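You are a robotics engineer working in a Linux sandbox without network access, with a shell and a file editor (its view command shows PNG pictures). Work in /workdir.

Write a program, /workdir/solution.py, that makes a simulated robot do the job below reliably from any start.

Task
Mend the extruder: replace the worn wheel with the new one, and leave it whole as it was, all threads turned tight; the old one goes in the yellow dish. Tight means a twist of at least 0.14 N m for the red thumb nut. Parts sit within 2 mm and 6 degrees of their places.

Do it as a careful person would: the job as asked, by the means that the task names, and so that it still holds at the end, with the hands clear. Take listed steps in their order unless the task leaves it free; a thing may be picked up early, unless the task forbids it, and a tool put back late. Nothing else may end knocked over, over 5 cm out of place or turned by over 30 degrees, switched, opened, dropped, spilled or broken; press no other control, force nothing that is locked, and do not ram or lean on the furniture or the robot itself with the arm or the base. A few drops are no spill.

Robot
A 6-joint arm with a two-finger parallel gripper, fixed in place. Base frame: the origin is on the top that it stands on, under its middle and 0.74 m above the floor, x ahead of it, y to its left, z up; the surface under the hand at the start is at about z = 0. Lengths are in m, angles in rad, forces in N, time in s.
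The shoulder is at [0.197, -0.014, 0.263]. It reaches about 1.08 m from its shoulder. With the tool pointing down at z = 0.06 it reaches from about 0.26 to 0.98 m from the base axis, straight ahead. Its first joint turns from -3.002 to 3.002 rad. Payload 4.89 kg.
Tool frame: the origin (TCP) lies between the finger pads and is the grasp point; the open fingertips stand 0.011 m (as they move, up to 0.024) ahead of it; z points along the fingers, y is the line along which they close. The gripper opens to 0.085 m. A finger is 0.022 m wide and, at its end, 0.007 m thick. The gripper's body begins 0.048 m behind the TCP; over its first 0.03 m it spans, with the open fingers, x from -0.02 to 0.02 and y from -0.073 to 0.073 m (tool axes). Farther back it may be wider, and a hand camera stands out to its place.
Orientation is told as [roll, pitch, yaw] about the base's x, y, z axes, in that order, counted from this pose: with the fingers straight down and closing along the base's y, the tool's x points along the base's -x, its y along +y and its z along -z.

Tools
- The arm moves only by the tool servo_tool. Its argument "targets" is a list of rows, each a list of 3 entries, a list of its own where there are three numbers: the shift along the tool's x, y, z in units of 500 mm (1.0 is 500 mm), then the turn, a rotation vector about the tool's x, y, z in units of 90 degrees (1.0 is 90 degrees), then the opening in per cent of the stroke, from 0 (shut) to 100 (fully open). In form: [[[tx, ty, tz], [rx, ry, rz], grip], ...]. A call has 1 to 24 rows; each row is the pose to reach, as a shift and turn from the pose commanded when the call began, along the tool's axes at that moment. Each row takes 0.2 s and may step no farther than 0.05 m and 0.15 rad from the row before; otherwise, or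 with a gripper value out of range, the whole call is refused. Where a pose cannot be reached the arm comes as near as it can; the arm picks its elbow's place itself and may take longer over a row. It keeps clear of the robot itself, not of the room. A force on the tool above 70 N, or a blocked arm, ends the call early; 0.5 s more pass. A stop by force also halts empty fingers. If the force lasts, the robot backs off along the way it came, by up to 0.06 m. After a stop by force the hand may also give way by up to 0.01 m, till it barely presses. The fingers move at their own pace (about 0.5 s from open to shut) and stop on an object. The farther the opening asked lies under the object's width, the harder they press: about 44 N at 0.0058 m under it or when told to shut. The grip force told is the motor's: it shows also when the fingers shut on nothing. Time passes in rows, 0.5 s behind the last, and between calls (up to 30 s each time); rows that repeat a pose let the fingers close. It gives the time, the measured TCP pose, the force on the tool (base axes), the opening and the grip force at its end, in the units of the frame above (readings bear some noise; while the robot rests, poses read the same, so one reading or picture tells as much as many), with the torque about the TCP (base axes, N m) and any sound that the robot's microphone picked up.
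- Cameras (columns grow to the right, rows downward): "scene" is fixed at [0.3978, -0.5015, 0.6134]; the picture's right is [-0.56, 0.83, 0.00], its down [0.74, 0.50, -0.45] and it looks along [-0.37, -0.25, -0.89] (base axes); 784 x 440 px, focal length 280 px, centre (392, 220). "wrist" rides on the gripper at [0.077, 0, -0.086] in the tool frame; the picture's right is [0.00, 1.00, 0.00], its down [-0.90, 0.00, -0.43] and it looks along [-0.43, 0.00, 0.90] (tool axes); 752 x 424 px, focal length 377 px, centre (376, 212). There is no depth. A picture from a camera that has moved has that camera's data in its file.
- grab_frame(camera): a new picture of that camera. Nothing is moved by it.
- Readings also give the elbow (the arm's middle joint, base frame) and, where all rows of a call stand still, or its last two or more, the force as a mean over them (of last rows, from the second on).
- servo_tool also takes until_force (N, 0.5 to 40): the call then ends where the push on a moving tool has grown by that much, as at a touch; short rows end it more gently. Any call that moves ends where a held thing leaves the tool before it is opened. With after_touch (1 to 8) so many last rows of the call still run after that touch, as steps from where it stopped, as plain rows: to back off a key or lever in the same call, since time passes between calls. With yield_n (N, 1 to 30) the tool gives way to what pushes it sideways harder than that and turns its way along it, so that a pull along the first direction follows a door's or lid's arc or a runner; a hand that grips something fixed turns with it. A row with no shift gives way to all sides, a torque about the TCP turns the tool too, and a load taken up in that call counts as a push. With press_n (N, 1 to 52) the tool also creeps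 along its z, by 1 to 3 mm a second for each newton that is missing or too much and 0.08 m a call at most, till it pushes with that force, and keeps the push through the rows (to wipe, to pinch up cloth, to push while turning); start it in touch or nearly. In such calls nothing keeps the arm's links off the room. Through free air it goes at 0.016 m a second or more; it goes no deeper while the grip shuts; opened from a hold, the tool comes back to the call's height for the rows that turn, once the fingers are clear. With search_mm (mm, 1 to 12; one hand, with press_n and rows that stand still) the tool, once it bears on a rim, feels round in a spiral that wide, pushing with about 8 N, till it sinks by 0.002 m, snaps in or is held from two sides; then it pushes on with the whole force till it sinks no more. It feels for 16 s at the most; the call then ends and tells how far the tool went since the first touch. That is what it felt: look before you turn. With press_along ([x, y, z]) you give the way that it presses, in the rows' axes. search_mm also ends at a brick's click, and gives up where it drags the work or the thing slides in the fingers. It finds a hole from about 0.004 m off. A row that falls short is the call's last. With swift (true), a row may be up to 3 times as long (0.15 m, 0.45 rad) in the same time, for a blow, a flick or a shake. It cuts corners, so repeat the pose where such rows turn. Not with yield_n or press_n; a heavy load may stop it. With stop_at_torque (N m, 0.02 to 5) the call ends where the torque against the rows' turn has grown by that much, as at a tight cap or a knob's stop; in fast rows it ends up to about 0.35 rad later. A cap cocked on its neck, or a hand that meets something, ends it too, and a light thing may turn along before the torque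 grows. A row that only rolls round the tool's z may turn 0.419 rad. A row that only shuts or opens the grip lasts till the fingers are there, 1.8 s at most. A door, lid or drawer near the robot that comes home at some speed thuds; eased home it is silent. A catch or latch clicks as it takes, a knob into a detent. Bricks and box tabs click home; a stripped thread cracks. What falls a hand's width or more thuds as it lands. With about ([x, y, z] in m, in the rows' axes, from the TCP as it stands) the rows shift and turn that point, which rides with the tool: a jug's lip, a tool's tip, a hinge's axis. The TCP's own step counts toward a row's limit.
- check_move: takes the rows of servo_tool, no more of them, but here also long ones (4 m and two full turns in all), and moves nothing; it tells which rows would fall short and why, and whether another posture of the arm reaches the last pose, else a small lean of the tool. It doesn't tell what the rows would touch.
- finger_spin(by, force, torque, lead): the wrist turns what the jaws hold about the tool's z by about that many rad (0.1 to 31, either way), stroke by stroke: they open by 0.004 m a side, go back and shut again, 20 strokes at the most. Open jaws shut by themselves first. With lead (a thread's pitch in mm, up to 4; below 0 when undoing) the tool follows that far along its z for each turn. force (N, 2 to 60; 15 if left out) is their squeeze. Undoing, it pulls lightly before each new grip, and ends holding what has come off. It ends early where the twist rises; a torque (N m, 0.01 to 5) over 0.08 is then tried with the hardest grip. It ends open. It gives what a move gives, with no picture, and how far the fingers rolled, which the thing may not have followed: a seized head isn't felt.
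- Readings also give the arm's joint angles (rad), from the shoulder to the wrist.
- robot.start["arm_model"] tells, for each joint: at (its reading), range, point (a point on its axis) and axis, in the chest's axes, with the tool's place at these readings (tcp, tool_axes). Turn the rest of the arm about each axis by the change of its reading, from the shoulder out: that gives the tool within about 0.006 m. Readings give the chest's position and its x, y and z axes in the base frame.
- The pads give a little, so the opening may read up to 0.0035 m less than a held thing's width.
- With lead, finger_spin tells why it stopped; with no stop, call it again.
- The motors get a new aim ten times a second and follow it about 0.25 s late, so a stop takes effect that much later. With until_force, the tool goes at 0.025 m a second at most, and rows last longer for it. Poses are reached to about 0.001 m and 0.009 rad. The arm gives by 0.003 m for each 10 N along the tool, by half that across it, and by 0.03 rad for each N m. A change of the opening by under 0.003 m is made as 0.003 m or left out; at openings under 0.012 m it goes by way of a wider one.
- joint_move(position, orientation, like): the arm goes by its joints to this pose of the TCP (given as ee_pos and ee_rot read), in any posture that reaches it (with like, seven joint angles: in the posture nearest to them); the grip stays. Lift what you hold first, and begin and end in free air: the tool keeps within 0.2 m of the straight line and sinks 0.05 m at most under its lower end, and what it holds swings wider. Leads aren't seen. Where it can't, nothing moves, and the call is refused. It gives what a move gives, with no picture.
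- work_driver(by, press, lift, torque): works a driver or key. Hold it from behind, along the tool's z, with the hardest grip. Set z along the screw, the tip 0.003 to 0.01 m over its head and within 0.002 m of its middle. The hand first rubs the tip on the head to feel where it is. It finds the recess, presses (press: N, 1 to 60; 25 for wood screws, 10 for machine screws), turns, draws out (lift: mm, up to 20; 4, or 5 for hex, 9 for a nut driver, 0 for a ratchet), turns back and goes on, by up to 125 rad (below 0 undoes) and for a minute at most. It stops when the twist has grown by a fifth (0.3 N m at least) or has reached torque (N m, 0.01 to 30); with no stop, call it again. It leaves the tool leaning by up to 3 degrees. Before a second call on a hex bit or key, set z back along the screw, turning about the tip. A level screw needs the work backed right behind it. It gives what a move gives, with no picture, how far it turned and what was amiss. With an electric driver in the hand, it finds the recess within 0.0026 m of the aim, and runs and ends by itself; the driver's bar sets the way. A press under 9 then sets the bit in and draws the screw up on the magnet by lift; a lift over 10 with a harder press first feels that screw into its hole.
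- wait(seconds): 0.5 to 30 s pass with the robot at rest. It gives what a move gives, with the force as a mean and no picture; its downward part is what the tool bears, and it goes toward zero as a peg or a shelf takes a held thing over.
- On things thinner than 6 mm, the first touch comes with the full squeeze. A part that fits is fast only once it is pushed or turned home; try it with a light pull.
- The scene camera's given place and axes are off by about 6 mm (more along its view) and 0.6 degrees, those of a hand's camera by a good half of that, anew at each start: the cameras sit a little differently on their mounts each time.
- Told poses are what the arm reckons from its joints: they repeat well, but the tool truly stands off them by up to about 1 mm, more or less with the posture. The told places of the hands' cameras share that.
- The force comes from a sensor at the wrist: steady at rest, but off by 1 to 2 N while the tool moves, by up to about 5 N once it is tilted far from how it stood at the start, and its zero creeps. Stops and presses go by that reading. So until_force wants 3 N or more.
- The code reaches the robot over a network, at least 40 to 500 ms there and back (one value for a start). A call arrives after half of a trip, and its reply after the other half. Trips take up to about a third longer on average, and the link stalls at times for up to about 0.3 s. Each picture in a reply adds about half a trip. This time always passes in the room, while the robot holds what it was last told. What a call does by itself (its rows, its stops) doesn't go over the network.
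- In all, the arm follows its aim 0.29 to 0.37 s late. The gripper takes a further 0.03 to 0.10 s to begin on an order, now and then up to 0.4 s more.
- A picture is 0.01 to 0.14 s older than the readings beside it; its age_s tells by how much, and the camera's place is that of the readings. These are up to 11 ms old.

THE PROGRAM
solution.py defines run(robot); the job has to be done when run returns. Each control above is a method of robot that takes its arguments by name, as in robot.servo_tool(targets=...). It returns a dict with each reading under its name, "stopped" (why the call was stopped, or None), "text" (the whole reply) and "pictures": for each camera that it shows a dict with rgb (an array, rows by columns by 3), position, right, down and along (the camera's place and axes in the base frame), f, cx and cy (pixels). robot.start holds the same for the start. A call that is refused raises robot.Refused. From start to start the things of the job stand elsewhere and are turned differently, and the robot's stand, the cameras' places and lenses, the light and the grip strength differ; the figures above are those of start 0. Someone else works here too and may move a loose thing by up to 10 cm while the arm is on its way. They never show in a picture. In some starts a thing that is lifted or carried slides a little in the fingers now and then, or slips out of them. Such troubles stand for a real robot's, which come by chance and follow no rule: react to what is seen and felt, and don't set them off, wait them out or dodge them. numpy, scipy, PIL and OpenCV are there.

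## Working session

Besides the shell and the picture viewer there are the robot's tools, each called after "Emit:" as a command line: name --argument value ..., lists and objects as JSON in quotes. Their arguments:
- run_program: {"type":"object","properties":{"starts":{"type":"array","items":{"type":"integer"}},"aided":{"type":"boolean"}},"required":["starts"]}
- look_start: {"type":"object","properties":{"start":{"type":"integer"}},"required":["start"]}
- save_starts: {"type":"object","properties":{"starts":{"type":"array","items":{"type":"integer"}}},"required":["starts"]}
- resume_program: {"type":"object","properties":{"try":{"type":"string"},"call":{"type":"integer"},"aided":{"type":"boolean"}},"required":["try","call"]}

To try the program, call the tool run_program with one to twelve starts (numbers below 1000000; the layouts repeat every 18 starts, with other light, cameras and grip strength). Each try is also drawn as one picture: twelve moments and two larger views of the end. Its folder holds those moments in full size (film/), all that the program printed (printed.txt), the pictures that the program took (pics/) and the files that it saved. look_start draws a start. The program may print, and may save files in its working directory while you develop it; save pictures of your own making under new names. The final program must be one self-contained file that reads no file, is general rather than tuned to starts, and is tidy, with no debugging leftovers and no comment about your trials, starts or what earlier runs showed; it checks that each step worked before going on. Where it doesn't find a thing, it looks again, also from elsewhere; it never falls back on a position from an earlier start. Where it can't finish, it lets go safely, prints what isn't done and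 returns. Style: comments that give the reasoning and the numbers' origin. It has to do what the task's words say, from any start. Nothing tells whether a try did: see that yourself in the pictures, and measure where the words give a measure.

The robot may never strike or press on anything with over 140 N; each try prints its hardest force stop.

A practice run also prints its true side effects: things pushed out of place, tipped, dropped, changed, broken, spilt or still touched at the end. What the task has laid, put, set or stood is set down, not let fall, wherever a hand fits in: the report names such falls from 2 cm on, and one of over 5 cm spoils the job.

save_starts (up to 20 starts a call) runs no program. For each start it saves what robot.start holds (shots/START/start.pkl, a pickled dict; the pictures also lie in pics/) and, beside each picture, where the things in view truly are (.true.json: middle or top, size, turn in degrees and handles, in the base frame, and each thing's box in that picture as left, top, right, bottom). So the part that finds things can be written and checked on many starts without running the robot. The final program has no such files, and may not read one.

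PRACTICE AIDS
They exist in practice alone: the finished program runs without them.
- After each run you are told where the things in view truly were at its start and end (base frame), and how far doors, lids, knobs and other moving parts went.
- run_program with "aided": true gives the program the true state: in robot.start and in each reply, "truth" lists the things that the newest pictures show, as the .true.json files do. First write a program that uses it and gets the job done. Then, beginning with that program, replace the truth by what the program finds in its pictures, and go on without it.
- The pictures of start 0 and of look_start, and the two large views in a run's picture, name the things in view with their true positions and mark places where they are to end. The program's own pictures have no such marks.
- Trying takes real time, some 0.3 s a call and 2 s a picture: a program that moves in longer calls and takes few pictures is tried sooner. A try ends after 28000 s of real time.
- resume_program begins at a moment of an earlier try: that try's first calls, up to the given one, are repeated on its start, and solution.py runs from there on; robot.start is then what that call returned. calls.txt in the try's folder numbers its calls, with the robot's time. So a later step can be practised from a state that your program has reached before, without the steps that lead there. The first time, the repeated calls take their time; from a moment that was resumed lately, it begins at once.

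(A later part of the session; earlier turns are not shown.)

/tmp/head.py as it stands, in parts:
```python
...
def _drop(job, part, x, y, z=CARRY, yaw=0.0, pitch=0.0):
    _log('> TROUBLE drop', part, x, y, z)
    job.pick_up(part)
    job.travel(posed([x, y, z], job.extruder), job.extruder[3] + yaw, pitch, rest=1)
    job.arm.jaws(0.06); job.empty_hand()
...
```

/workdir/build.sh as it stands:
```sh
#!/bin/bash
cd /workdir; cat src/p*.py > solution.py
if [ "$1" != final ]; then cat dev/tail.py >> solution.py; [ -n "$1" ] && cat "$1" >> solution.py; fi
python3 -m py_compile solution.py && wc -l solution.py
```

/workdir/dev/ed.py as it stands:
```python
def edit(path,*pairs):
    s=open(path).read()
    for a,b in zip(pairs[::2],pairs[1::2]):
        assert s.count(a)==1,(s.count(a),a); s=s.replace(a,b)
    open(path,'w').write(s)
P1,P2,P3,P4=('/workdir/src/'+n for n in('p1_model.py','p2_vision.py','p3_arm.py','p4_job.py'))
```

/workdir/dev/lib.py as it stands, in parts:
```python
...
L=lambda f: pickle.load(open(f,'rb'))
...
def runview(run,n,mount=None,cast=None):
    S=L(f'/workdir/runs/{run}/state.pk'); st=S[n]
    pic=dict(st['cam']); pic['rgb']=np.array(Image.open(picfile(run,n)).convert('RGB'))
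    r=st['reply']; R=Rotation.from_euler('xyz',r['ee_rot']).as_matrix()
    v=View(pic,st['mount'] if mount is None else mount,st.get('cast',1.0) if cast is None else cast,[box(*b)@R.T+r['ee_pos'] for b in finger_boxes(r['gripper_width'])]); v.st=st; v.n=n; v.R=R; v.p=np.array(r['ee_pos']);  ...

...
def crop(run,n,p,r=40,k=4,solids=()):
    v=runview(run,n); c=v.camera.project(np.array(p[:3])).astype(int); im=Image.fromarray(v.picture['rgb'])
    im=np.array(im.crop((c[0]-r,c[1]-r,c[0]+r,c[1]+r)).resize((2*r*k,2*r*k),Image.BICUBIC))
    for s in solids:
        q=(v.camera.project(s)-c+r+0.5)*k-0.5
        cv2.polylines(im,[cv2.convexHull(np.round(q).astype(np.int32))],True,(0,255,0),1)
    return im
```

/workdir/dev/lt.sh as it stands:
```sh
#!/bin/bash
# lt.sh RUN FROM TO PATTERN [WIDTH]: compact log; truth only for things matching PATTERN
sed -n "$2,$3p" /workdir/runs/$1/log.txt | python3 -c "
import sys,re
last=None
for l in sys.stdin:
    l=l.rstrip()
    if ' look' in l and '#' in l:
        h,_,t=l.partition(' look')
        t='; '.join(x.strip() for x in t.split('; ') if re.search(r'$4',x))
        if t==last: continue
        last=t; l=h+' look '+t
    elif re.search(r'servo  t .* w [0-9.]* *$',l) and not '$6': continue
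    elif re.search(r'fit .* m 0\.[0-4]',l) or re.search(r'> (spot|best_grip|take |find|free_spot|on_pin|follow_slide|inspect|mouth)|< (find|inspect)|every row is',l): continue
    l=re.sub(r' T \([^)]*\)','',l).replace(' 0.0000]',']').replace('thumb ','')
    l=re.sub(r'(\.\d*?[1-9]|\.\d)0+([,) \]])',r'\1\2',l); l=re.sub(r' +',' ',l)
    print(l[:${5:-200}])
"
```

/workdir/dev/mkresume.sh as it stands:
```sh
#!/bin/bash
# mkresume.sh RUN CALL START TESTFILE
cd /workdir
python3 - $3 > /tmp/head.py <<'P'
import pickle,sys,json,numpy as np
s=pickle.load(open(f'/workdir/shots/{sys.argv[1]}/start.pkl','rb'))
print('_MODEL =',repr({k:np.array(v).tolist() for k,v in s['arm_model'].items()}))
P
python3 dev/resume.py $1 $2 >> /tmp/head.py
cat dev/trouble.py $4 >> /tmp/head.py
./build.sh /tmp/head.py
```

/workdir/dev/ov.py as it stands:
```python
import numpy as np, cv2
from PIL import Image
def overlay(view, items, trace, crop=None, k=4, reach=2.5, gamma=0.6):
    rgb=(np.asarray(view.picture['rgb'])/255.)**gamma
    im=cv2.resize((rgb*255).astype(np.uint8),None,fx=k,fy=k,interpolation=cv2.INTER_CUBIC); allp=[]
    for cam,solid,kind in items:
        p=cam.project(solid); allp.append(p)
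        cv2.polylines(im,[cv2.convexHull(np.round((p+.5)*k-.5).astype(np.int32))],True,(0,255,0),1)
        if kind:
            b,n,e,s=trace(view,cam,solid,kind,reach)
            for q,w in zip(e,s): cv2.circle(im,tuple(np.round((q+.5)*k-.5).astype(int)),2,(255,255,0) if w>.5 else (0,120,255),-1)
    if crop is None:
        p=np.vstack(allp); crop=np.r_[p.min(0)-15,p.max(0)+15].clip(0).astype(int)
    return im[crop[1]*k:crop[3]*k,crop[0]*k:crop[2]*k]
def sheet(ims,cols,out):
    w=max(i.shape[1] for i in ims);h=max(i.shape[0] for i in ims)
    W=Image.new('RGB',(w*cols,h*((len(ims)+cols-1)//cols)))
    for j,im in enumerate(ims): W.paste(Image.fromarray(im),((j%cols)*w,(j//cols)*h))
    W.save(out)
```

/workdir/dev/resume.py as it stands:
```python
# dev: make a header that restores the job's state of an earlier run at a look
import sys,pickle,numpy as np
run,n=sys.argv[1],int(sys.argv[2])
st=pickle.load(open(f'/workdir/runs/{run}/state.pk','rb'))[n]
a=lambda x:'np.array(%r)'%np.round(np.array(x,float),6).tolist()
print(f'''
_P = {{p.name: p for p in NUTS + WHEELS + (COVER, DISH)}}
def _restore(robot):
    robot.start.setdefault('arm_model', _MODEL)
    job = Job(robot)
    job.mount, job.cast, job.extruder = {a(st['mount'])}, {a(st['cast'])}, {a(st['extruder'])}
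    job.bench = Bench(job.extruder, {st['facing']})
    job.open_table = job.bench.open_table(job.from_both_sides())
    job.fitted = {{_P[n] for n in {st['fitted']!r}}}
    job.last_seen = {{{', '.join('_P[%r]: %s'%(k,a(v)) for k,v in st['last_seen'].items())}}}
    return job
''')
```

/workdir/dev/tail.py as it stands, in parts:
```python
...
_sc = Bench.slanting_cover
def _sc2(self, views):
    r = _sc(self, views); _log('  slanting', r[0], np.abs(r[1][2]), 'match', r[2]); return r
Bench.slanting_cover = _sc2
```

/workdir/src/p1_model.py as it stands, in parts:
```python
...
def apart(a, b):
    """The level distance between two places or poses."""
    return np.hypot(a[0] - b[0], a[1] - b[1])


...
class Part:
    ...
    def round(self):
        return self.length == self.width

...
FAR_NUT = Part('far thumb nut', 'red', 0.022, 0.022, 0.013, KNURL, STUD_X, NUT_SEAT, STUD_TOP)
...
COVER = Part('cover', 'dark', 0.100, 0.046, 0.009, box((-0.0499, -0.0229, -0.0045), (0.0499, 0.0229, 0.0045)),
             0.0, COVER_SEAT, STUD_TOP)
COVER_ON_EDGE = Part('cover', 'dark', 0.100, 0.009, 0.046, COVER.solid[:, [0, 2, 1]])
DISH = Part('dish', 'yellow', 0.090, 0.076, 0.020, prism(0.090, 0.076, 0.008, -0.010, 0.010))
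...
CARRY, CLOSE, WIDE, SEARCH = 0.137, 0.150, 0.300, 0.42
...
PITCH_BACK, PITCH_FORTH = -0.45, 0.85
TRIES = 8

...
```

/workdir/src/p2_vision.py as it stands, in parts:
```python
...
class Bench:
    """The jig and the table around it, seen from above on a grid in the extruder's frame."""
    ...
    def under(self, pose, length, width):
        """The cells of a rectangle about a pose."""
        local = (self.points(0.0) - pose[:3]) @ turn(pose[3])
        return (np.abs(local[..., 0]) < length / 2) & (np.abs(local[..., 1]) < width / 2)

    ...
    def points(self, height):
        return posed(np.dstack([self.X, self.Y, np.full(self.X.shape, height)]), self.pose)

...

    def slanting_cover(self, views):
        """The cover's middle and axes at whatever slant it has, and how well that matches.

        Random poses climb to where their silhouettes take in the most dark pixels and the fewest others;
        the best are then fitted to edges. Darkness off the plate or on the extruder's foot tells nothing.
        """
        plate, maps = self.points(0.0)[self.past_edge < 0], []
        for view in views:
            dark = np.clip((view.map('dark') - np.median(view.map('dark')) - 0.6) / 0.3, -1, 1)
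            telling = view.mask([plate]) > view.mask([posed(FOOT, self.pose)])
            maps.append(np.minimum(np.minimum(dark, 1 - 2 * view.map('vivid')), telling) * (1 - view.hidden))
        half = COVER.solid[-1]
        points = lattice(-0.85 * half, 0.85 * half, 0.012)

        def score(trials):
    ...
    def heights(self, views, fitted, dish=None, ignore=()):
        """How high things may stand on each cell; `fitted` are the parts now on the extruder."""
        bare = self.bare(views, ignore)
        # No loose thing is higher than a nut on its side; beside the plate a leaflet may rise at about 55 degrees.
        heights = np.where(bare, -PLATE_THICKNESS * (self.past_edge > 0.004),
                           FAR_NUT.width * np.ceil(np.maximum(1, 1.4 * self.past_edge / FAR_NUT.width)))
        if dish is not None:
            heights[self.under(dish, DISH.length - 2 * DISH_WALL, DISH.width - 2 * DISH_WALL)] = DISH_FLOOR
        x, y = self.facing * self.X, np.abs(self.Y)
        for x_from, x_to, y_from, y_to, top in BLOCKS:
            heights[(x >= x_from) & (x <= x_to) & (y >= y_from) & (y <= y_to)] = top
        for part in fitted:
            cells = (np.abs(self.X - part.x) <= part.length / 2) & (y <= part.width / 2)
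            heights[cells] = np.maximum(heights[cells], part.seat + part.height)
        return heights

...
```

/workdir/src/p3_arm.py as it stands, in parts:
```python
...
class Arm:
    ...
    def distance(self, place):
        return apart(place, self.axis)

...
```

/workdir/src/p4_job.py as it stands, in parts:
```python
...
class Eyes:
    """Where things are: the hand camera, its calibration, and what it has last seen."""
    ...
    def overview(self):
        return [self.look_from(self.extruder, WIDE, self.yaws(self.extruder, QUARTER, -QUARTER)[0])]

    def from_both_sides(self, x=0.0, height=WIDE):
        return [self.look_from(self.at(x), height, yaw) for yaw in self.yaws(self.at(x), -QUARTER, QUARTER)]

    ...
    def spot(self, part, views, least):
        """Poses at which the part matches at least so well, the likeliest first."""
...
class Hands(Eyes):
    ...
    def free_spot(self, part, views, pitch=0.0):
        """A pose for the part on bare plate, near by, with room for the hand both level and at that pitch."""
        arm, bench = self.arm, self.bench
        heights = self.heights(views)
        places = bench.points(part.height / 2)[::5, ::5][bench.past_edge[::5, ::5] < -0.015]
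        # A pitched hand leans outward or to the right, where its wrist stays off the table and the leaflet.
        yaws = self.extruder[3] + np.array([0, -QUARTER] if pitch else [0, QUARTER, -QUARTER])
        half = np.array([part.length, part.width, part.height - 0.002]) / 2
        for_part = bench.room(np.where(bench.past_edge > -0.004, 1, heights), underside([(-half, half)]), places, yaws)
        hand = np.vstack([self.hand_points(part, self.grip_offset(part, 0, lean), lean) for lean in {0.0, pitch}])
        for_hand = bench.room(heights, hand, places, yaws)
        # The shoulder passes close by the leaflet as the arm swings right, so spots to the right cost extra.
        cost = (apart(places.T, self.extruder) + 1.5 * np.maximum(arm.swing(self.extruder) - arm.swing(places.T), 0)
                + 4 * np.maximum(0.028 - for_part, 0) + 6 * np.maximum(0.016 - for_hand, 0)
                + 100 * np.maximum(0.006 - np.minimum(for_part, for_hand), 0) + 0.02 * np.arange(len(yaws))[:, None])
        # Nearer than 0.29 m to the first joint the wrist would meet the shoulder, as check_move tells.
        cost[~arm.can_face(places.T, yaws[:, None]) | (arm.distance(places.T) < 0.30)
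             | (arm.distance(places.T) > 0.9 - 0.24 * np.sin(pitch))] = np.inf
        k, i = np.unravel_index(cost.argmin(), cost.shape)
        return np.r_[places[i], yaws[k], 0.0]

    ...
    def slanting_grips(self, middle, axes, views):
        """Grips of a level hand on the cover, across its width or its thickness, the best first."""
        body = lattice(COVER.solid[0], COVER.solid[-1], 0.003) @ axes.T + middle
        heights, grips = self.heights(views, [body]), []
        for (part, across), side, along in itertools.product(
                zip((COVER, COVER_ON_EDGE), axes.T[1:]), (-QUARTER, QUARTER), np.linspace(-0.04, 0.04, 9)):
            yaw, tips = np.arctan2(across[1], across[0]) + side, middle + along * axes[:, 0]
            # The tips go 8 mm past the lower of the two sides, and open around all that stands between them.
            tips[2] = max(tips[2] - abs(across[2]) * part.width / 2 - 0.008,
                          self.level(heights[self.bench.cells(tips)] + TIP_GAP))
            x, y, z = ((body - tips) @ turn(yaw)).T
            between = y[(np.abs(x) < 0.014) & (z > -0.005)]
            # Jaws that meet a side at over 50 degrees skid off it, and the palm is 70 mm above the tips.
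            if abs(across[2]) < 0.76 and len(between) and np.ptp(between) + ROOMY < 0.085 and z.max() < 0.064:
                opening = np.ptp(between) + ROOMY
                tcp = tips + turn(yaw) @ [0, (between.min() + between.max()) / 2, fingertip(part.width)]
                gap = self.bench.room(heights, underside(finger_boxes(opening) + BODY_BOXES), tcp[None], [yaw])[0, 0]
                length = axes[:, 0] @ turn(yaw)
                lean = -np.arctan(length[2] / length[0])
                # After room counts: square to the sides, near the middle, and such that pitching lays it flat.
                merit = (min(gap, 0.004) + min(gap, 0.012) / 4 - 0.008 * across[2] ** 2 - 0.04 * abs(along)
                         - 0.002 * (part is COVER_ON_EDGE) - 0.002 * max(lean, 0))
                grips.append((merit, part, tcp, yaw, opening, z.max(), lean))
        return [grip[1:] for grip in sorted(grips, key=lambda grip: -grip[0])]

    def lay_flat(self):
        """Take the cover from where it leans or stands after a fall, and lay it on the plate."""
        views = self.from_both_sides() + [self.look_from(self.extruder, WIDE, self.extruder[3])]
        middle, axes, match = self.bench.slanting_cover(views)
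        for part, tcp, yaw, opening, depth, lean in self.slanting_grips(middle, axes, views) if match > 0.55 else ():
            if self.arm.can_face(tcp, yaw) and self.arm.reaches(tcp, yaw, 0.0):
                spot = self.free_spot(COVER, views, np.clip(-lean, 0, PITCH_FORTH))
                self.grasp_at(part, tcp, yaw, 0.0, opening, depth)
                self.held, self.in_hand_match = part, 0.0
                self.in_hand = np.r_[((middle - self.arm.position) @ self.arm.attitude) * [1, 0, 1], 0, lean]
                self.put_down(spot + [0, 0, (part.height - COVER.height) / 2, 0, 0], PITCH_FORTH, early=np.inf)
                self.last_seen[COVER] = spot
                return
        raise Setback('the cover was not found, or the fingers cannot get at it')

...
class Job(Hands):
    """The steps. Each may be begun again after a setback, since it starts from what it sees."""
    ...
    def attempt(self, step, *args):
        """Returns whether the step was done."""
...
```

```bash
cd /workdir && n=$(grep -n "> lay_flat" runs/028_start50/log.txt | head -1 | cut -d: -f1); dev/lt.sh 028_start50 $n $((n+60)) cover 190 all
```

```text
 > lay_flat
 #47 servo t 750.3 (0.5153, 0.1597, 0.3097) (0.004, -0.003, -0.307) F (-0.8, -0.4, 0.5) w 0.0851
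 #48 servo t 752.2 (0.5242, 0.1683, 0.3098) (0.005, -0.002, -0.791) F (-0.6, 0.1, 0.4) w 0.0851
 #49 look r cover [0.574, 0.163, 0.058] y12.0 t60
 #50 servo t 757.4 (0.524, 0.1684, 0.3091) (0.0, 0.003, 1.869) F (-0.3, 0.1, 0.4) w 0.0851
 #51 servo t 759.2 (0.5241, 0.1687, 0.3101) (0.0, 0.003, 2.351) F (-0.4, 0.0, 0.3) w 0.0851
 #53 servo t 763.0 (0.524, 0.1686, 0.3097) (-0.002, 0.003, 0.789) F (-0.3, 0.2, 0.3) w 0.0851
 slanting [0.5746 0.1625 0.0588] [0.8286 0.2501 0.5009] match 0.9302
 > slanting_grips [0.5746 0.1625 0.0588] (V49, V52, V54)
 < slanting_grips ((cover, [0.5745 0.1619 0.0665], 2.9425, 0.0701, 0.0631, -1.0126), (cover, [0.5745 0.1619 0.0665], -0.1991, 0.0701, 0.0631, 1.0126), (cover, [0.5689 0.1606 0.0748], 2.9425,
 < free_spot [0.7153 0.2887 0.014 0.7824]
 > grasp_at cover [0.5745 0.1619 0.0665] -0.1991 0.0 0.0701 0.0631
 #56 servo t 769.7 (0.5744, 0.1621, 0.1461) (0.002, 0.005, -0.199) F (-0.7, 0.0, 1.1) w 0.0700
 #57 servo t 770.5 (0.5745, 0.1623, 0.1423) (-0.002, -0.004, -0.199) F (-0.5, 0.2, 0.7) w 0.0700
 #58 servo t 771.6 (0.5744, 0.1623, 0.1423) (-0.002, -0.004, -0.197) F (-0.2, 0.3, 0.7) w 0.0700
 #59 servo {'until_force': 5} t 777.1 (0.5741, 0.1619, 0.0721) (-0.002, -0.004, -0.197) F (-0.3, 0.2, 0.6) w 0.0700
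 #60 servo {'until_force': 5} t 778.2 (0.5744, 0.1618, 0.0667) (0.002, 0.005, -0.197) F (-0.9, 0.2, 0.6) w 0.0700
 #61 servo t 779.3 (0.5767, 0.1667, 0.069) (0.016, 0.002, -0.201) F (6.0, 15.9, 5.8) w 0.0468
 > put_down [0.7153 0.2887 0.014 0.7824] 0.8500
 #62 servo t 781.8 (0.5743, 0.1621, 0.1721) (0.003, 0.005, -0.197) F (-0.3, 0.3, -0.6) w 0.0468
 #63 servo t 784.3 (0.7139, 0.2875, 0.1718) (0.0, -0.3, 0.782) F (-1.0, 0.2, -0.8) w 0.0468
 #64 servo t 786.0 (0.7144, 0.2876, 0.0855) (0.0, -0.3, 0.782) F (-0.9, 0.6, 0.0) w 0.0468
 #65 look r cover [0.718, 0.292, 0.074] y45.0 t43
 < follow_slide False
 in_hand [-0.0012 -0.0 -0.0102 0.0 1.0126] 0.0000
 #66 servo t 787.1 (0.7142, 0.2874, 0.0775) (0.0, -0.3, 0.782) F (-0.9, 0.6, 0.0) w 0.0468
 #67 servo {'until_force': 4} t 790.1 (0.714, 0.2871, 0.0598) (-0.002, -0.303, 0.782) F (-1.1, 0.2, 0.6) w 0.0468 STOP touch
 #68 servo t 791.1 (0.714, 0.2871, 0.0597) (-0.002, -0.303, 0.782) F (-0.9, 0.3, 0.1) w 0.0589
 #69 servo t 792.8 (0.7131, 0.2872, 0.1461) (-0.002, -0.303, 0.782) F (-0.6, 0.7, -0.4) w 0.0589
 #70 servo t 794.5 (0.7155, 0.2884, 0.1599) (0.002, 0.0, 0.782) F (-0.3, 0.4, -0.4) w 0.0851
 #71 look r cover [0.703, 0.28, 0.014] y43.0 t0
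 #72 servo t 798.3 (0.7154, 0.2885, 0.1595) (0.002, 0.0, -0.79) F (-0.2, 0.2, 0.1) w 0.0851
 fit dark [0.7035 0.2793 0.0134 0.7503] m 0.9968
 fit dark [0.6774 0.2549 0.0132 0.7511] m 0.5192
 < spot ([0.7035 0.2793 0.0134 0.7503])
 < best_grip (0.7503, 0.0)
 > grasp cover [0.7035 0.2793 0.014 0.7503] 0.7503 0.0 0.0000
 > grasp_at cover [0.7035 0.2793 0.0335] 0.7503 0.0 0.058 0.0090
 #75 servo t 802.7 (0.7036, 0.2793, 0.146) (0.004, 0.0, 0.751) F (-0.2, 0.7, 0.5) w 0.0583
 #76 servo t 804.0 (0.7038, 0.2793, 0.0541) (-0.004, 0.003, 0.749) F (-0.2, -0.2, 0.7) w 0.0583
 #77 servo t 805.0 (0.7038, 0.2793, 0.0544) (-0.004, 0.002, 0.749) F (-0.4, -0.1, 0.9) w 0.0583
 #78 servo {'until_force': 5} t 807.1 (0.7037, 0.2793, 0.0336) (-0.004, 0.002, 0.749) F (-0.3, 0.3, 1.2) w 0.0583
 #79 servo t 808.2 (0.7037, 0.2793, 0.0336) (-0.004, 0.002, 0.749) F (-0.1, 0.2, 0.8) w 0.0461
 #80 look r cover [0.703, 0.279, 0.014] y43.0 t0
 in_hand [-0.0002 -0.0005 -0.0196 0.0] 0.9998
 > thread_on [0.5241 0.1688 0.0875 0.7824] 12
 #81 servo t 811.0 (0.7033, 0.2788, 0.1469) (0.005, 0.003, 0.749) F (-0.2, 0.2, -0.1) w 0.0461
```

```bash
cd /workdir && cat > dev/f7.py <<'P'
@_test
def run(job):
    for x, y, yaw in ((0.06, 0.0, 0), (0.0, 0.015, 0), (-0.05, 0.01, 0.5), (0.02, -0.025, 0.2), (0.04, 0.02, 1.57), (0.0, 0.0, 0.8), (0.075, 0.0, 0.1), (0.0, 0.03, 0), (-0.01, -0.05, 1.4), (0.012, 0.002, 0.02)):
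        _drop(job, COVER, x, y, CARRY, yaw, 0)
        ok = job.attempt(_repark, job, COVER)
        print('drop', x, y, yaw, ok)
        if not ok: break
    job.overview()
TRIES = 3
P
dev/mkresume.sh 020_start9 131 9 dev/f7.py
```

```text
1486 solution.py
```

Emit:
resume_program --try "020_start9" --call 131 --aided true

```text
start 9: the program ran to its end; ended at 1006 s after 167 calls; force stops 0; side effects: none; picture: runs/029_start9/film.png
truly, at the start (base frame, m): new wheel middle [0.385, 0.045, 0.017], turned 18.0 degrees; extruder cover middle [0.523, 0.17, 0.087], turned 45.0 degrees; red thumb nut middle [0.496, 0.143, 0.098], turned 45.0 degrees; red thumb nut middle [0.55, 0.197, 0.098], turned 45.0 degrees; feed scrap top [0.612, 0.294, 0.013], turned 45.0 degrees; extruder middle [0.523, 0.17, 0.056], turned 45.0 degrees; repair jig plate middle [0.513, 0.18, 0.01], turned 45.0 degrees; yellow dish middle [0.612, 0.294, 0.02], turned 45.0 degrees
truly, at the end (base frame, m): new wheel middle [0.385, 0.045, 0.017], turned 18.0 degrees; extruder cover middle [0.515, 0.242, 0.032], turned 12.0 degrees; red thumb nut middle [0.643, 0.205, 0.016], turned -47.0 degrees; red thumb nut middle [0.396, 0.156, 0.016], turned 41.0 degrees; worn wheel middle [0.611, 0.293, 0.021], turned 45.0 degrees; feed scrap top [0.612, 0.294, 0.013], turned 45.0 degrees; extruder middle [0.523, 0.169, 0.056], turned 45.0 degrees; repair jig plate middle [0.513, 0.18, 0.01], turned 45.0 degrees; yellow dish middle [0.612, 0.294, 0.02], turned 45.0 degrees; extruder leaflet middle [0.303, 0.361, 0.133], turned 39.0 degrees
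Setback: the cover was not found, or the fingers cannot get at it.
Setback: the cover was not found, or the fingers cannot get at it.
Setback: the cover was not found, or the fingers cannot get at it.
drop 0.06 0.0 0 False
```

```bash
cd /workdir && n=$(grep -n "> lay_flat" runs/029_start9/log.txt | head -1 | cut -d: -f1); dev/lt.sh 029_start9 $n $((n+22)) cover 190 all; grep -n "TROUBLE" runs/029_start9/log.txt; python3 - <<'P'
exec(open('/workdir/dev/lib.py').read())
S=L('/workdir/runs/029_start9/state.pk'); ks=sorted(S); print(ks)
ims=[crop('029_start9',n,[0.515,0.242,0.032],r=100,k=2) for n in ks[-9:]]
Image.fromarray(np.vstack([np.hstack(ims[:3]),np.hstack(ims[3:6]),np.hstack(ims[6:])])).save('/workdir/dev/lean50.png')
P
```

```text
 > lay_flat
 #46 servo t 772.9 (0.5146, 0.1606, 0.31) (-0.001, -0.002, -0.297) F (0.2, -0.6, 0.0) w 0.0850
 #47 servo t 775.2 (0.5228, 0.1692, 0.3091) (-0.002, -0.002, -0.778) F (0.0, -0.8, 0.4) w 0.0850
 #48 look r cover [0.515, 0.242, 0.032] y12.0 t90
 #49 servo t 781.5 (0.5232, 0.1687, 0.3092) (0.003, 0.0, 1.88) F (0.2, -0.3, 0.2) w 0.0850
 #50 servo t 783.7 (0.523, 0.169, 0.3096) (-0.003, -0.002, 2.36) F (0.2, 0.0, 0.0) w 0.0850
 #52 servo t 788.5 (0.523, 0.169, 0.3094) (-0.001, 0.0, 0.792) F (0.5, -0.1, 0.0) w 0.0850
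 slanting [0.2241 0.075 0.1377] [0.1153 0.7926 0.5988] match 0.6765
 > slanting_grips [0.2241 0.075 0.1377] (V48, V51, V53)
 < slanting_grips ((cover, [0.2247 0.0749 0.1511], 1.49, 0.0476, 0.0373, -0.116), (cover, [0.2247 0.0749 0.1511], -1.6516, 0.0476, 0.0373, 0.116), (cover, [0.2231 0.0651 0.1499], 1.49, 0.047
 #54 check would fall short: row 4, 5 (row 4: the arm would meet the robot's body
 #55 check would fall short: row 4, 5 (row 4: the arm would meet the robot's body
 #56 check would fall short: row 4, 5 (row 4: the arm would meet the robot's body
 #57 check would fall short: row 5 (row 5: the arm would meet the robot's body; s
 #58 check would fall short: row 4, 5 (row 4: the arm would meet the robot's body
 #59 check would fall short: row 5 (row 5: the arm would meet the robot's body; s
 #60 check would fall short: row 4, 5 (row 4: the arm would meet the robot's body
 #61 check would fall short: row 5 (row 5: the arm would meet the robot's body; s
 #62 check would fall short: row 4, 5 (row 4: the arm would meet the robot's body
 #63 check would fall short: row 5 (row 5: the arm would meet the robot's body; s
 #64 check would fall short: row 4, 5 (row 4: the arm would meet the robot's body
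8:> TROUBLE drop cover 0.0600 0.0000 0.1370
[3, 6, 8, 10, 17, 22, 25, 27, 30, 33, 36, 38, 40, 42, 45, 48, 51, 53, 73, 75, 77, 80, 83, 86, 88, 90, 92, 95, 98, 101, 103, 123, 125, 127, 130, 133, 136, 138, 140, 142, 145, 148, 151, 153, 167]
```

View /workdir/dev/lean50.png

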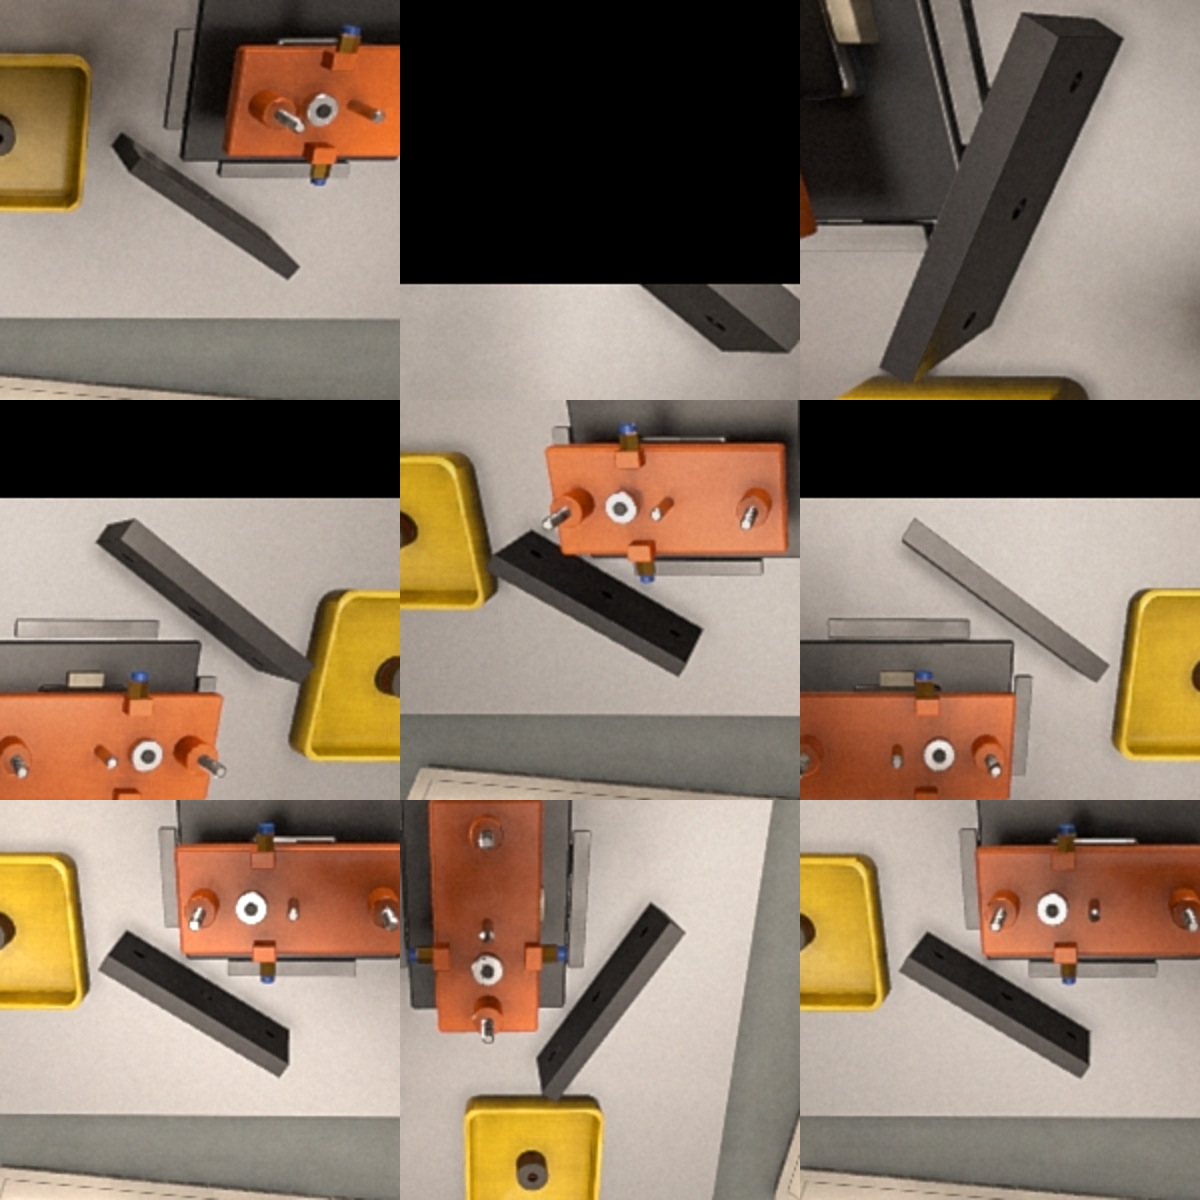

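```bash
cd /workdir && python3 - <<'P'
exec(open('/workdir/dev/ed.py').read())
edit(P2,
'''    def slanting_cover(self, views):''','''    def slanting_cover(self, views, region):''',
'''Darkness off the plate or on the extruder's foot tells nothing.''','''Darkness outside the region or on the extruder's foot tells nothing.''',
'''plate, maps = self.points(0.0)[self.past_edge < 0], []''','''plate, maps = self.points(0.0)[region], []''')
edit(P4,
'''        middle, axes, match = self.bench.slanting_cover(views)
''','''        # The robot's own body is dark too, and overhangs the near end of the plate.
        region = (self.bench.past_edge < 0) & (self.arm.distance(self.bench.points(0.0).T).T > NEAREST)
        middle, axes, match = self.bench.slanting_cover(views, region)
''',
'''        # Nearer than 0.29 m to the first joint the wrist would meet the shoulder, as check_move tells.
''','',
'''(arm.distance(places.T) < 0.30)''','''(arm.distance(places.T) < NEAREST)''')
edit(P1,'''TRIES = 8''','''NEAREST = 0.30                      # any nearer to the first joint, check_move has the wrist meet the shoulder
TRIES = 8''')
P
sed -i 's/def _sc2(self, views):/def _sc2(self, views, region):/; s/r = _sc(self, views);/r = _sc(self, views, region);/' dev/tail.py
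python3 - <<'P'
exec(open('/workdir/dev/lib.py').read())
s=L('/workdir/shots/9/start.pkl'); ax0=np.array(s['chest position'])+np.array(s['arm_model']['point'][0]); print(ax0)
for run,ns in (('029_start9',(48,51,53)),('029_start9',(48,51)),('028_start50',(49,52,54))):
    vs=[runview(run,n) for n in ns]; ex=vs[0].st['extruder']
    b=Bench(ex,1); region=(b.past_edge<0)&(apart(b.points(0.).T,ax0).T>0.3)
    t=time.time(); mid,ax,m=b.slanting_cover(vs,region); print(ns,mid,np.abs(ax[2]),m,time.time()-t)
    j=Job.__new__(Job); j.extruder=ex; j.bench=b; j.fitted=set(); j.last_seen={}
    for g in j.slanting_grips(mid,ax,vs)[:4]: print(g[0].width,np.round(g[1],4),np.round(g[2:],3))
P
dev/mkresume.sh 020_start9 131 9 dev/f7.py
```

```text
[0.0602 0.     0.263 ]
(48, 51, 53) [0.51447898 0.24216256 0.03203591] [0.00244451 0.99997475 0.00667205] 0.9856218855611232 2.4981820583343506
0.009 [0.4753 0.234  0.048 ] [ 0.205  0.021  0.031 -0.002]
0.009 [0.4753 0.234  0.048 ] [3.346 0.021 0.031 0.002]
0.009 [0.5145 0.2421 0.0481] [ 0.205  0.021  0.031 -0.002]
0.009 [0.5145 0.2421 0.0481] [3.346 0.021 0.031 0.002]
(48, 51) [0.51448827 0.24212187 0.03184374] [0.00286995 0.99999474 0.00150969] 0.9937958912923932 1.904759168624878
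0.009 [0.4753 0.234  0.0478] [ 0.204  0.021  0.031 -0.003]
0.009 [0.4753 0.234  0.0478] [3.346 0.021 0.031 0.003]
0.009 [0.4949 0.2381 0.0479] [ 0.204  0.021  0.031 -0.003]
0.009 [0.4949 0.2381 0.0479] [3.346 0.021 0.031 0.003]
(49, 52, 54) [0.57461646 0.16253709 0.05877748] [0.82854891 0.25037076 0.50082051] 0.9301604406130268 2.947166919708252
0.046 [0.5745 0.1619 0.0665] [-3.341  0.07   0.063 -1.013]
0.046 [0.5745 0.1619 0.0665] [-0.199  0.07   0.063  1.013]
0.046 [0.5689 0.1606 0.0748] [-3.341  0.07   0.055 -1.013]
0.046 [0.5689 0.1606 0.0748] [-0.199  0.07   0.055  1.013]
1488 solution.py
```

Emit:
resume_program --try "020_start9" --call 131 --aided true

```text
start 9: the program ran to its end; ended at 1205 s after 210 calls; force stops 0; side effects: none; picture: runs/030_start9/film.png
truly, at the start (base frame, m): new wheel middle [0.385, 0.045, 0.017], turned 18.0 degrees; extruder cover middle [0.523, 0.17, 0.087], turned 45.0 degrees; red thumb nut middle [0.496, 0.143, 0.098], turned 45.0 degrees; red thumb nut middle [0.55, 0.197, 0.098], turned 45.0 degrees; feed scrap top [0.612, 0.294, 0.013], turned 45.0 degrees; extruder middle [0.523, 0.17, 0.056], turned 45.0 degrees; repair jig plate middle [0.513, 0.18, 0.01], turned 45.0 degrees; yellow dish middle [0.612, 0.294, 0.02], turned 45.0 degrees
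truly, at the end (base frame, m): new wheel middle [0.385, 0.045, 0.017], turned 18.0 degrees; extruder cover middle [0.534, 0.289, 0.025], turned -59.0 degrees; red thumb nut middle [0.643, 0.205, 0.016], turned -47.0 degrees; red thumb nut middle [0.396, 0.156, 0.016], turned 41.0 degrees; worn wheel middle [0.611, 0.293, 0.021], turned 45.0 degrees; feed scrap top [0.612, 0.294, 0.013], turned 45.0 degrees; extruder middle [0.523, 0.169, 0.056], turned 45.0 degrees; repair jig plate middle [0.513, 0.18, 0.01], turned 45.0 degrees; yellow dish middle [0.612, 0.294, 0.02], turned 45.0 degrees; extruder leaflet middle [0.303, 0.361, 0.133], turned 39.0 degrees
Setback: something is in the way of the fingers at the cover.
Setback: something is in the way of the fingers at the cover.
Setback: something is in the way of the fingers at the cover.
drop 0.06 0.0 0 False
```

```bash
cd /workdir; grep -n "TROUBLE\|> lay_flat\|<! grasp_at" runs/030_start9/log.txt; n=$(grep -n "> lay_flat" runs/030_start9/log.txt | head -1 | cut -d: -f1); dev/lt.sh 030_start9 $n $((n+75)) cover 170 all
```

```text
8:> TROUBLE drop cover 0.0600 0.0000 0.1370
163:  > lay_flat
183:   <! grasp_at Setback('something is in the way of the fingers at the cover')
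307:  > lay_flat
327:   <! grasp_at Setback('something is in the way of the fingers at the cover')
451:  > lay_flat
471:   <! grasp_at Setback('something is in the way of the fingers at the cover')
 > lay_flat
 #72 servo t 836.3 (0.5213, 0.1923, 0.2866) (0.0, 0.0, -0.297) F (0.8, 0.0, -0.1) w 0.0850
 #73 servo t 838.5 (0.5224, 0.169, 0.3101) (0.004, 0.0, -0.78) F (0.4, 0.0, -0.1) w 0.0850
 #74 look r cover [0.534, 0.289, 0.025] y-59.0 t146
 #75 servo t 844.7 (0.5223, 0.1692, 0.3096) (0.002, 0.0, 1.882) F (0.2, 0.0, 0.0) w 0.0850
 #76 servo t 847.0 (0.5224, 0.1692, 0.3094) (0.004, 0.0, 2.358) F (0.6, -0.1, 0.1) w 0.0850
 #78 servo t 851.7 (0.5233, 0.1693, 0.3092) (-0.002, -0.001, 0.796) F (0.7, -0.2, -0.5) w 0.0850
 slanting [0.5339 0.2893 0.025] [0.0044 0.5691 0.8223] match 0.9552
 > slanting_grips [0.5339 0.2893 0.025] (V74, V77, V79)
 < slanting_grips ((cover, [0.5441 0.2721 0.0336], -1.0331, 0.0549, 0.0299, -0.0044), (cover, [0.5187 0.3152 0.0336], 2.1085, 0.0549, 0.0299, 0.0044), (cover, [0.5339 0.2
 < free_spot [0.7199 0.2979 0.0141 0.7923]
 > grasp_at cover [0.5441 0.2721 0.0336] -1.0331 0.0 0.0549 0.0299
 #81 servo t 861.9 (0.5445, 0.272, 0.1467) (0.0, -0.003, -1.032) F (0.1, -0.3, 0.8) w 0.0554
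 #82 servo t 863.4 (0.5439, 0.2723, 0.0754) (-0.002, -0.002, -1.03) F (0.2, -0.2, 0.7) w 0.0554
 #83 servo t 864.9 (0.544, 0.2723, 0.0758) (0.0, -0.002, -1.03) F (0.4, -0.2, 0.6) w 0.0554
 #84 servo {'until_force': 5} t 868.1 (0.5445, 0.2723, 0.051) (0.002, -0.001, -1.03) F (-0.7, -0.9, 2.2) w 0.0554 STOP touch
 <! grasp_at Setback('something is in the way of the fingers at the cover')
 <! lay_flat Setback('something is in the way of the fingers at the cover')
 <! find Setback('something is in the way of the fingers at the cover')
<! pick_up Setback('something is in the way of the fingers at the cover')
#85 servo t 870.2 (0.5443, 0.2725, 0.1468) (0.0, -0.001, -1.03) F (0.3, -0.3, -0.4) w 0.0554
> pick_up cover 0.0000
 #86 servo t 872.2 (0.5653, 0.2116, 0.1591) (0.003, 0.002, -0.782) F (0.4, 0.4, -0.4) w 0.0850
 #88 servo t 877.0 (0.5654, 0.2116, 0.1594) (-0.002, -0.004, -2.349) F (0.3, -0.3, 0.3) w 0.0850
 fit dark [0.5358 0.2909 0.0142 2.0992] m 0.5961
 < spot ()
 #90 servo t 882.7 (0.5224, 0.1691, 0.3093) (0.004, 0.002, -0.784) F (0.8, -0.4, -0.4) w 0.0850
 #92 servo t 888.8 (0.5222, 0.1693, 0.3093) (0.001, -0.002, 1.88) F (0.3, -0.3, 0.0) w 0.0850
 #93 servo t 891.1 (0.5223, 0.1693, 0.3092) (-0.005, -0.002, 2.361) F (0.2, -0.2, 0.1) w 0.0850
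 fit dark [0.5354 0.2901 0.0194 2.1089] m 0.8057
 fit dark [0.5112 0.3312 0.0134 2.1345] m 0.5443
 < spot ([0.5354 0.2901 0.0194 2.1089], [0.5112 0.3312 0.0134 2.1345])
 #95 servo t 895.2 (0.5354, 0.2895, 0.1594) (0.002, 0.0, 2.36) F (0.1, -0.6, 0.2) w 0.0850
 #97 servo t 899.9 (0.5356, 0.2894, 0.1593) (-0.002, -0.002, 0.794) F (0.2, -0.8, 0.1) w 0.0850
 fit dark [0.5357 0.291 0.0178 2.1023] m 0.5605
 < spot ()
 #99 servo t 903.4 (0.5111, 0.331, 0.1593) (-0.002, -0.003, 0.794) F (0.8, -1.0, 0.1) w 0.0850
 #101 servo t 908.2 (0.5109, 0.331, 0.1601) (0.002, -0.002, 2.36) F (0.5, -0.4, -0.2) w 0.0850
 fit dark [0.5356 0.291 0.0179 2.1034] m 0.5664
 < spot ()
 #103 servo t 915.2 (0.6228, 0.2966, 0.2867) (0.0, 0.0, -0.297) F (0.2, 0.1, -0.3) w 0.0850
 #104 servo t 917.5 (0.6426, 0.2908, 0.3092) (0.0, -0.002, -0.778) F (0.3, -0.4, -0.4) w 0.0850
 #106 servo t 923.7 (0.6421, 0.2905, 0.3097) (0.005, 0.0, 1.883) F (0.3, -0.7, 0.4) w 0.0850
```

```bash
cd /workdir && python3 - <<'P'
exec(open('/workdir/dev/lib.py').read())
S=L('/workdir/runs/030_start9/state.pk'); ks=sorted(S); print(ks[:30])
ims=[crop('030_start9',n,[0.534,0.289,0.025],r=100,k=2) for n in (74,77,79,96,98,102)]
Image.fromarray(np.vstack([np.hstack(ims[:3]),np.hstack(ims[3:6])])).save('/workdir/dev/lean50.png')
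P
dev/lt.sh 030_start9 8 40 cover 170 all
```

```text
[3, 6, 8, 10, 20, 25, 28, 30, 33, 35, 37, 39, 41, 44, 47, 49, 51, 53, 55, 58, 61, 63, 66, 68, 71, 74, 77, 79, 87, 89]
> TROUBLE drop cover 0.06 0.0 0.1370
> pick_up cover
 #7 servo t 668.6 (0.7143, 0.3189, 0.1597) (-0.002, 0.0, 2.367) F (0.1, -0.3, 0.4) w 0.0850
 #8 look r cover [0.715, 0.318, 0.014] y136.0 t0
 #9 servo t 673.4 (0.7143, 0.3188, 0.1595) (-0.002, -0.005, 0.791) F (0.3, -0.5, 0.4) w 0.0850
 fit dark [0.7146 0.3181 0.0139 2.3677] m 0.9992
 < spot ([0.7146 0.3181 0.0139 2.3677])
 < best_grip (2.3677, 0.0)
 > grasp cover [0.7146 0.3181 0.0141 2.3677] 2.3677 0.0 0.0000
 > grasp_at cover [0.7146 0.3181 0.0336] 2.3677 0.0 0.058 0.0090
 #12 servo t 679.6 (0.7145, 0.318, 0.1466) (0.002, -0.005, 2.367) F (0.1, -0.3, 0.4) w 0.0585
 #13 servo t 681.4 (0.7139, 0.318, 0.0543) (0.0, 0.0, 2.365) F (0.1, -0.6, 0.3) w 0.0585
 #14 servo t 682.9 (0.714, 0.3181, 0.0548) (-0.002, 0.002, 2.365) F (0.2, -0.9, 0.3) w 0.0585
 #15 servo t 684.4 (0.714, 0.3181, 0.0548) (-0.002, 0.002, 2.365) F (0.2, -0.7, 0.4) w 0.0585
 #16 servo t 685.8 (0.7149, 0.3188, 0.0548) (-0.002, 0.002, 2.374) F (0.2, -0.4, 0.1) w 0.0585
 #17 servo t 687.2 (0.7149, 0.3187, 0.0549) (-0.002, 0.002, 2.374) F (0.3, -0.4, 0.1) w 0.0585
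 #18 servo {'until_force': 5} t 689.9 (0.7145, 0.3185, 0.0339) (-0.002, 0.002, 2.374) F (0.0, -0.4, 0.3) w 0.0585
 #19 servo t 691.4 (0.7144, 0.3185, 0.0342) (-0.002, 0.001, 2.363) F (0.3, 0.0, 0.6) w 0.0460
 in_hand [-0.0001 -0.0004 -0.0201 0.0] 0.9925
#21 servo t 694.4 (0.7147, 0.3183, 0.1471) (-0.002, 0.001, 2.365) F (0.6, -0.6, -0.9) w 0.0460
#22 servo t 698.3 (0.5654, 0.2121, 0.1475) (0.002, 0.005, 0.793) F (0.4, -0.2, -0.3) w 0.0460
```

View /workdir/dev/lean50.png

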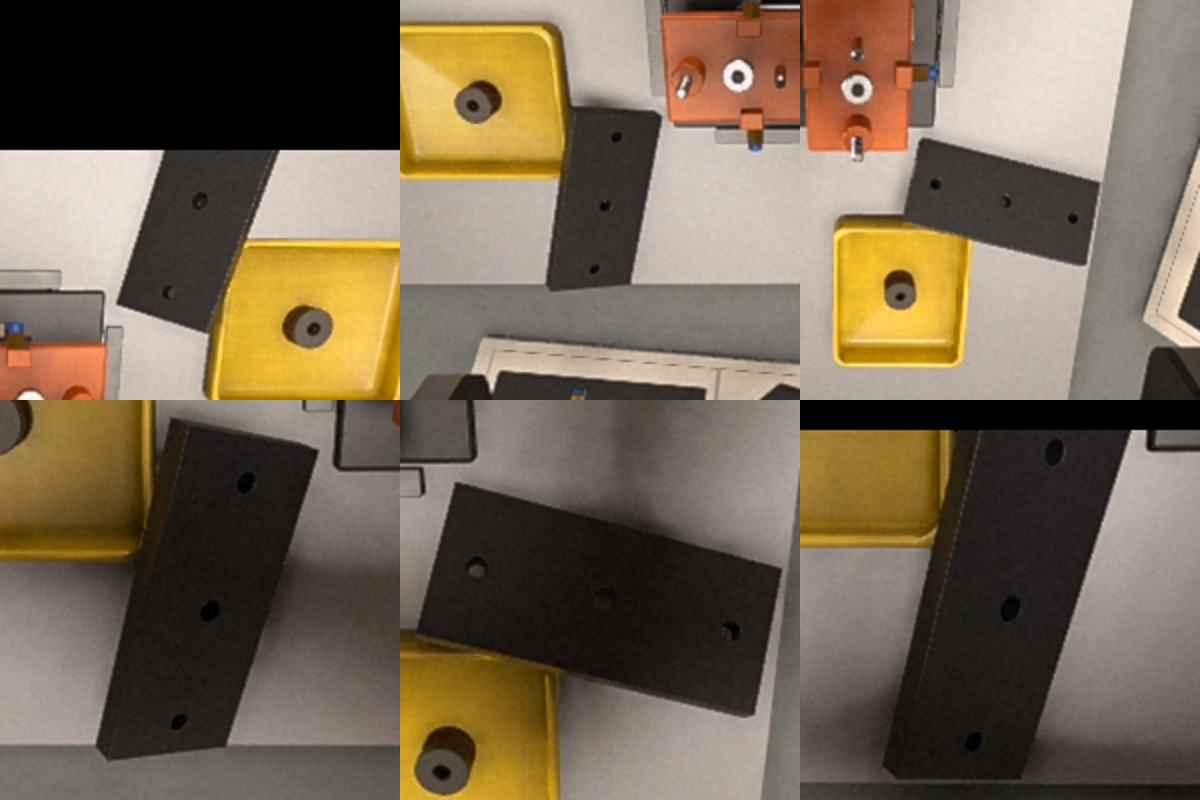

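```bash
cd /workdir && python3 - <<'P'
exec(open('/workdir/dev/ed.py').read())
edit(P2,
'''        if dish is not None:
''','''        if dish is not None:
            heights[self.under(dish, DISH.length, DISH.width)] = FAR_NUT.width
''')
edit(P4,
'''                # After room counts: square to the sides, near the middle, and such that pitching lays it flat.
''','''                # Room counts most; then square to the sides, near the middle, and such that pitching lays it
                # flat. A little chance lets a second try differ from the first.
''',
'''- 0.002 * (part is COVER_ON_EDGE) - 0.002 * max(lean, 0))''','''- 0.002 * ((part is COVER_ON_EDGE) + max(lean, 0) + np.random.random()))''')
P
cat >> dev/f7.py <<'P'
def _ptl(self, part):
    if part in self.last_seen:
        yield self.last_seen[part]
    yield from [p for p in self.spot(part, self.from_both_sides(0.0), 0.7)[:1]]
Eyes.places_to_look = _ptl
P
dev/mkresume.sh 020_start9 131 9 dev/f7.py
```

```text
1495 solution.py
```

Emit:
resume_program --try "020_start9" --call 131 --aided true

```text
start 9: the program ran to its end; ended at 1260 s after 254 calls; force stops 0; side effects: none; picture: runs/031_start9/film.png
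truly, at the start (base frame, m): new wheel middle [0.385, 0.045, 0.017], turned 18.0 degrees; extruder cover middle [0.523, 0.17, 0.087], turned 45.0 degrees; red thumb nut middle [0.496, 0.143, 0.098], turned 45.0 degrees; red thumb nut middle [0.55, 0.197, 0.098], turned 45.0 degrees; feed scrap top [0.612, 0.294, 0.013], turned 45.0 degrees; extruder middle [0.523, 0.17, 0.056], turned 45.0 degrees; repair jig plate middle [0.513, 0.18, 0.01], turned 45.0 degrees; yellow dish middle [0.612, 0.294, 0.02], turned 45.0 degrees
truly, at the end (base frame, m): new wheel middle [0.385, 0.045, 0.017], turned 18.0 degrees; extruder cover middle [0.427, 0.136, 0.021], turned 105.0 degrees; red thumb nut middle [0.643, 0.205, 0.016], turned -47.0 degrees; red thumb nut middle [0.395, 0.156, 0.016], turned 41.0 degrees; worn wheel middle [0.611, 0.293, 0.021], turned 45.0 degrees; feed scrap top [0.612, 0.294, 0.013], turned 45.0 degrees; extruder middle [0.523, 0.169, 0.056], turned 45.0 degrees; repair jig plate middle [0.513, 0.18, 0.01], turned 45.0 degrees; yellow dish middle [0.612, 0.294, 0.02], turned 45.0 degrees; extruder leaflet middle [0.303, 0.361, 0.133], turned 39.0 degrees
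drop 0.06 0.0 0 True
drop 0.0 0.015 0 True
Setback: something is in the way of the fingers at the cover.
Setback: something is in the way of the fingers at the cover.
Setback: something is in the way of the fingers at the cover.
drop -0.05 0.01 0.5 False
```

```bash
cd /workdir && grep -n "TROUBLE\|slanting \|grasp_at\|STOP touch\|follow_slide " runs/031_start9/log.txt | cut -c1-190 | grep -v "0.0580 0.0090" | head -50; python3 - <<'P'
exec(open('/workdir/dev/lib.py').read())
S=L('/workdir/runs/031_start9/state.pk'); ks=sorted(S); print(ks[-14:])
ims=[crop('031_start9',n,[0.427,0.136,0.021],r=100,k=2) for n in ks[-9:-1][:6]]
Image.fromarray(np.vstack([np.hstack(ims[:3]),np.hstack(ims[3:6])])).save('/workdir/dev/lean50.png')
P
```

```text
8:> TROUBLE drop cover 0.0600 0.0000 0.1370
85:     slanting [0.5283 0.2864 0.0240] [0.0074 0.4355 0.9002] match 0.9396
91:   > grasp_at cover [0.5283 0.2864 0.0336] -0.8933 0.0000 0.0572 0.0262
103:    < follow_slide False
106:    #53 servo {'until_force': 4} t 783.8000 (0.7203, 0.2980, 0.0339) (-0.0020, 0.0050, 0.7960) F (0.0000, -0.1000, 0.4000) T (0.0300, 0.0100, 0.0100) w 0.0441  STOP touch
147: < follow_slide True
150: #77 servo {'until_force': 4} t 833.0000 (0.7203, 0.3120, 0.0338) (0.0020, 0.0000, 2.3650) F (1.2000, 0.1000, 0.6000) T (0.0200, 0.1100, -0.0300) w 0.0460  STOP touch
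153:> TROUBLE drop cover 0.0000 0.0150 0.1370
219:     slanting [0.4488 0.1686 0.0448] [0.6625 0.0057 0.7490] match 0.9098
225:   > grasp_at cover [0.4553 0.1649 0.0648] -0.5105 0.0000 0.0580 0.0381
238:    < follow_slide True
241:    #123 servo {'until_force': 4} t 945.8000 (0.7344, 0.3120, 0.0336) (0.0000, 0.7220, 0.7940) F (0.5000, -1.7000, 3.8000) T (0.3600, -0.1400, -0.1400) w 0.0460  STOP touch
279: < follow_slide True
282: #144 servo {'until_force': 4} t 991.4000 (0.7199, 0.3121, 0.0338) (-0.0020, 0.0040, 2.3610) F (0.1000, 0.1000, 0.7000) T (0.0300, -0.0100, -0.0100) w 0.0460  STOP touch
285:> TROUBLE drop cover -0.0500 0.0100 0.1370
372:     slanting [0.4264 0.1361 0.0208] [0.0047 0.3131 0.9497] match 0.9866
378:   > grasp_at cover [0.4160 0.1747 0.0336] -1.3044 0.0000 0.0584 0.0204
382:    #189 servo {'until_force': 5} t 1096.7000 (0.4156, 0.1751, 0.0414) (-0.0040, -0.0020, -1.3000) F (0.1000, -0.2000, 1.6000) T (0.0100, 0.0200, 0.0000) w 0.0585  STOP touch
383:   <! grasp_at Setback('something is in the way of the fingers at the cover')
443:     slanting [0.4267 0.1361 0.0212] [0.0040 0.3258 0.9454] match 0.9889
449:   > grasp_at cover [0.4164 0.1747 0.0336] -1.3094 0.0000 0.0583 0.0210
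453:    #219 servo {'until_force': 5} t 1171.7000 (0.4168, 0.1745, 0.0415) (-0.0020, 0.0000, -1.3080) F (0.3000, 0.1000, 1.3000) T (-0.0100, 0.0400, 0.0100) w 0.0585  STOP touch
454:   <! grasp_at Setback('something is in the way of the fingers at the cover')
514:     slanting [0.4268 0.1360 0.0212] [0.0090 0.3679 0.9298] match 0.9925
520:   > grasp_at cover [0.4166 0.1747 0.0336] -1.3101 0.0000 0.0580 0.0222
525:    #250 servo {'until_force': 5} t 1247.9000 (0.4169, 0.1752, 0.0415) (-0.0020, -0.0020, -1.3110) F (0.5000, -0.5000, 1.5000) T (0.0700, 0.0600, -0.0100) w 0.0585  STOP touch
526:   <! grasp_at Setback('something is in the way of the fingers at the cover')
[212, 214, 222, 224, 226, 228, 230, 233, 235, 237, 239, 242, 244, 254]
```

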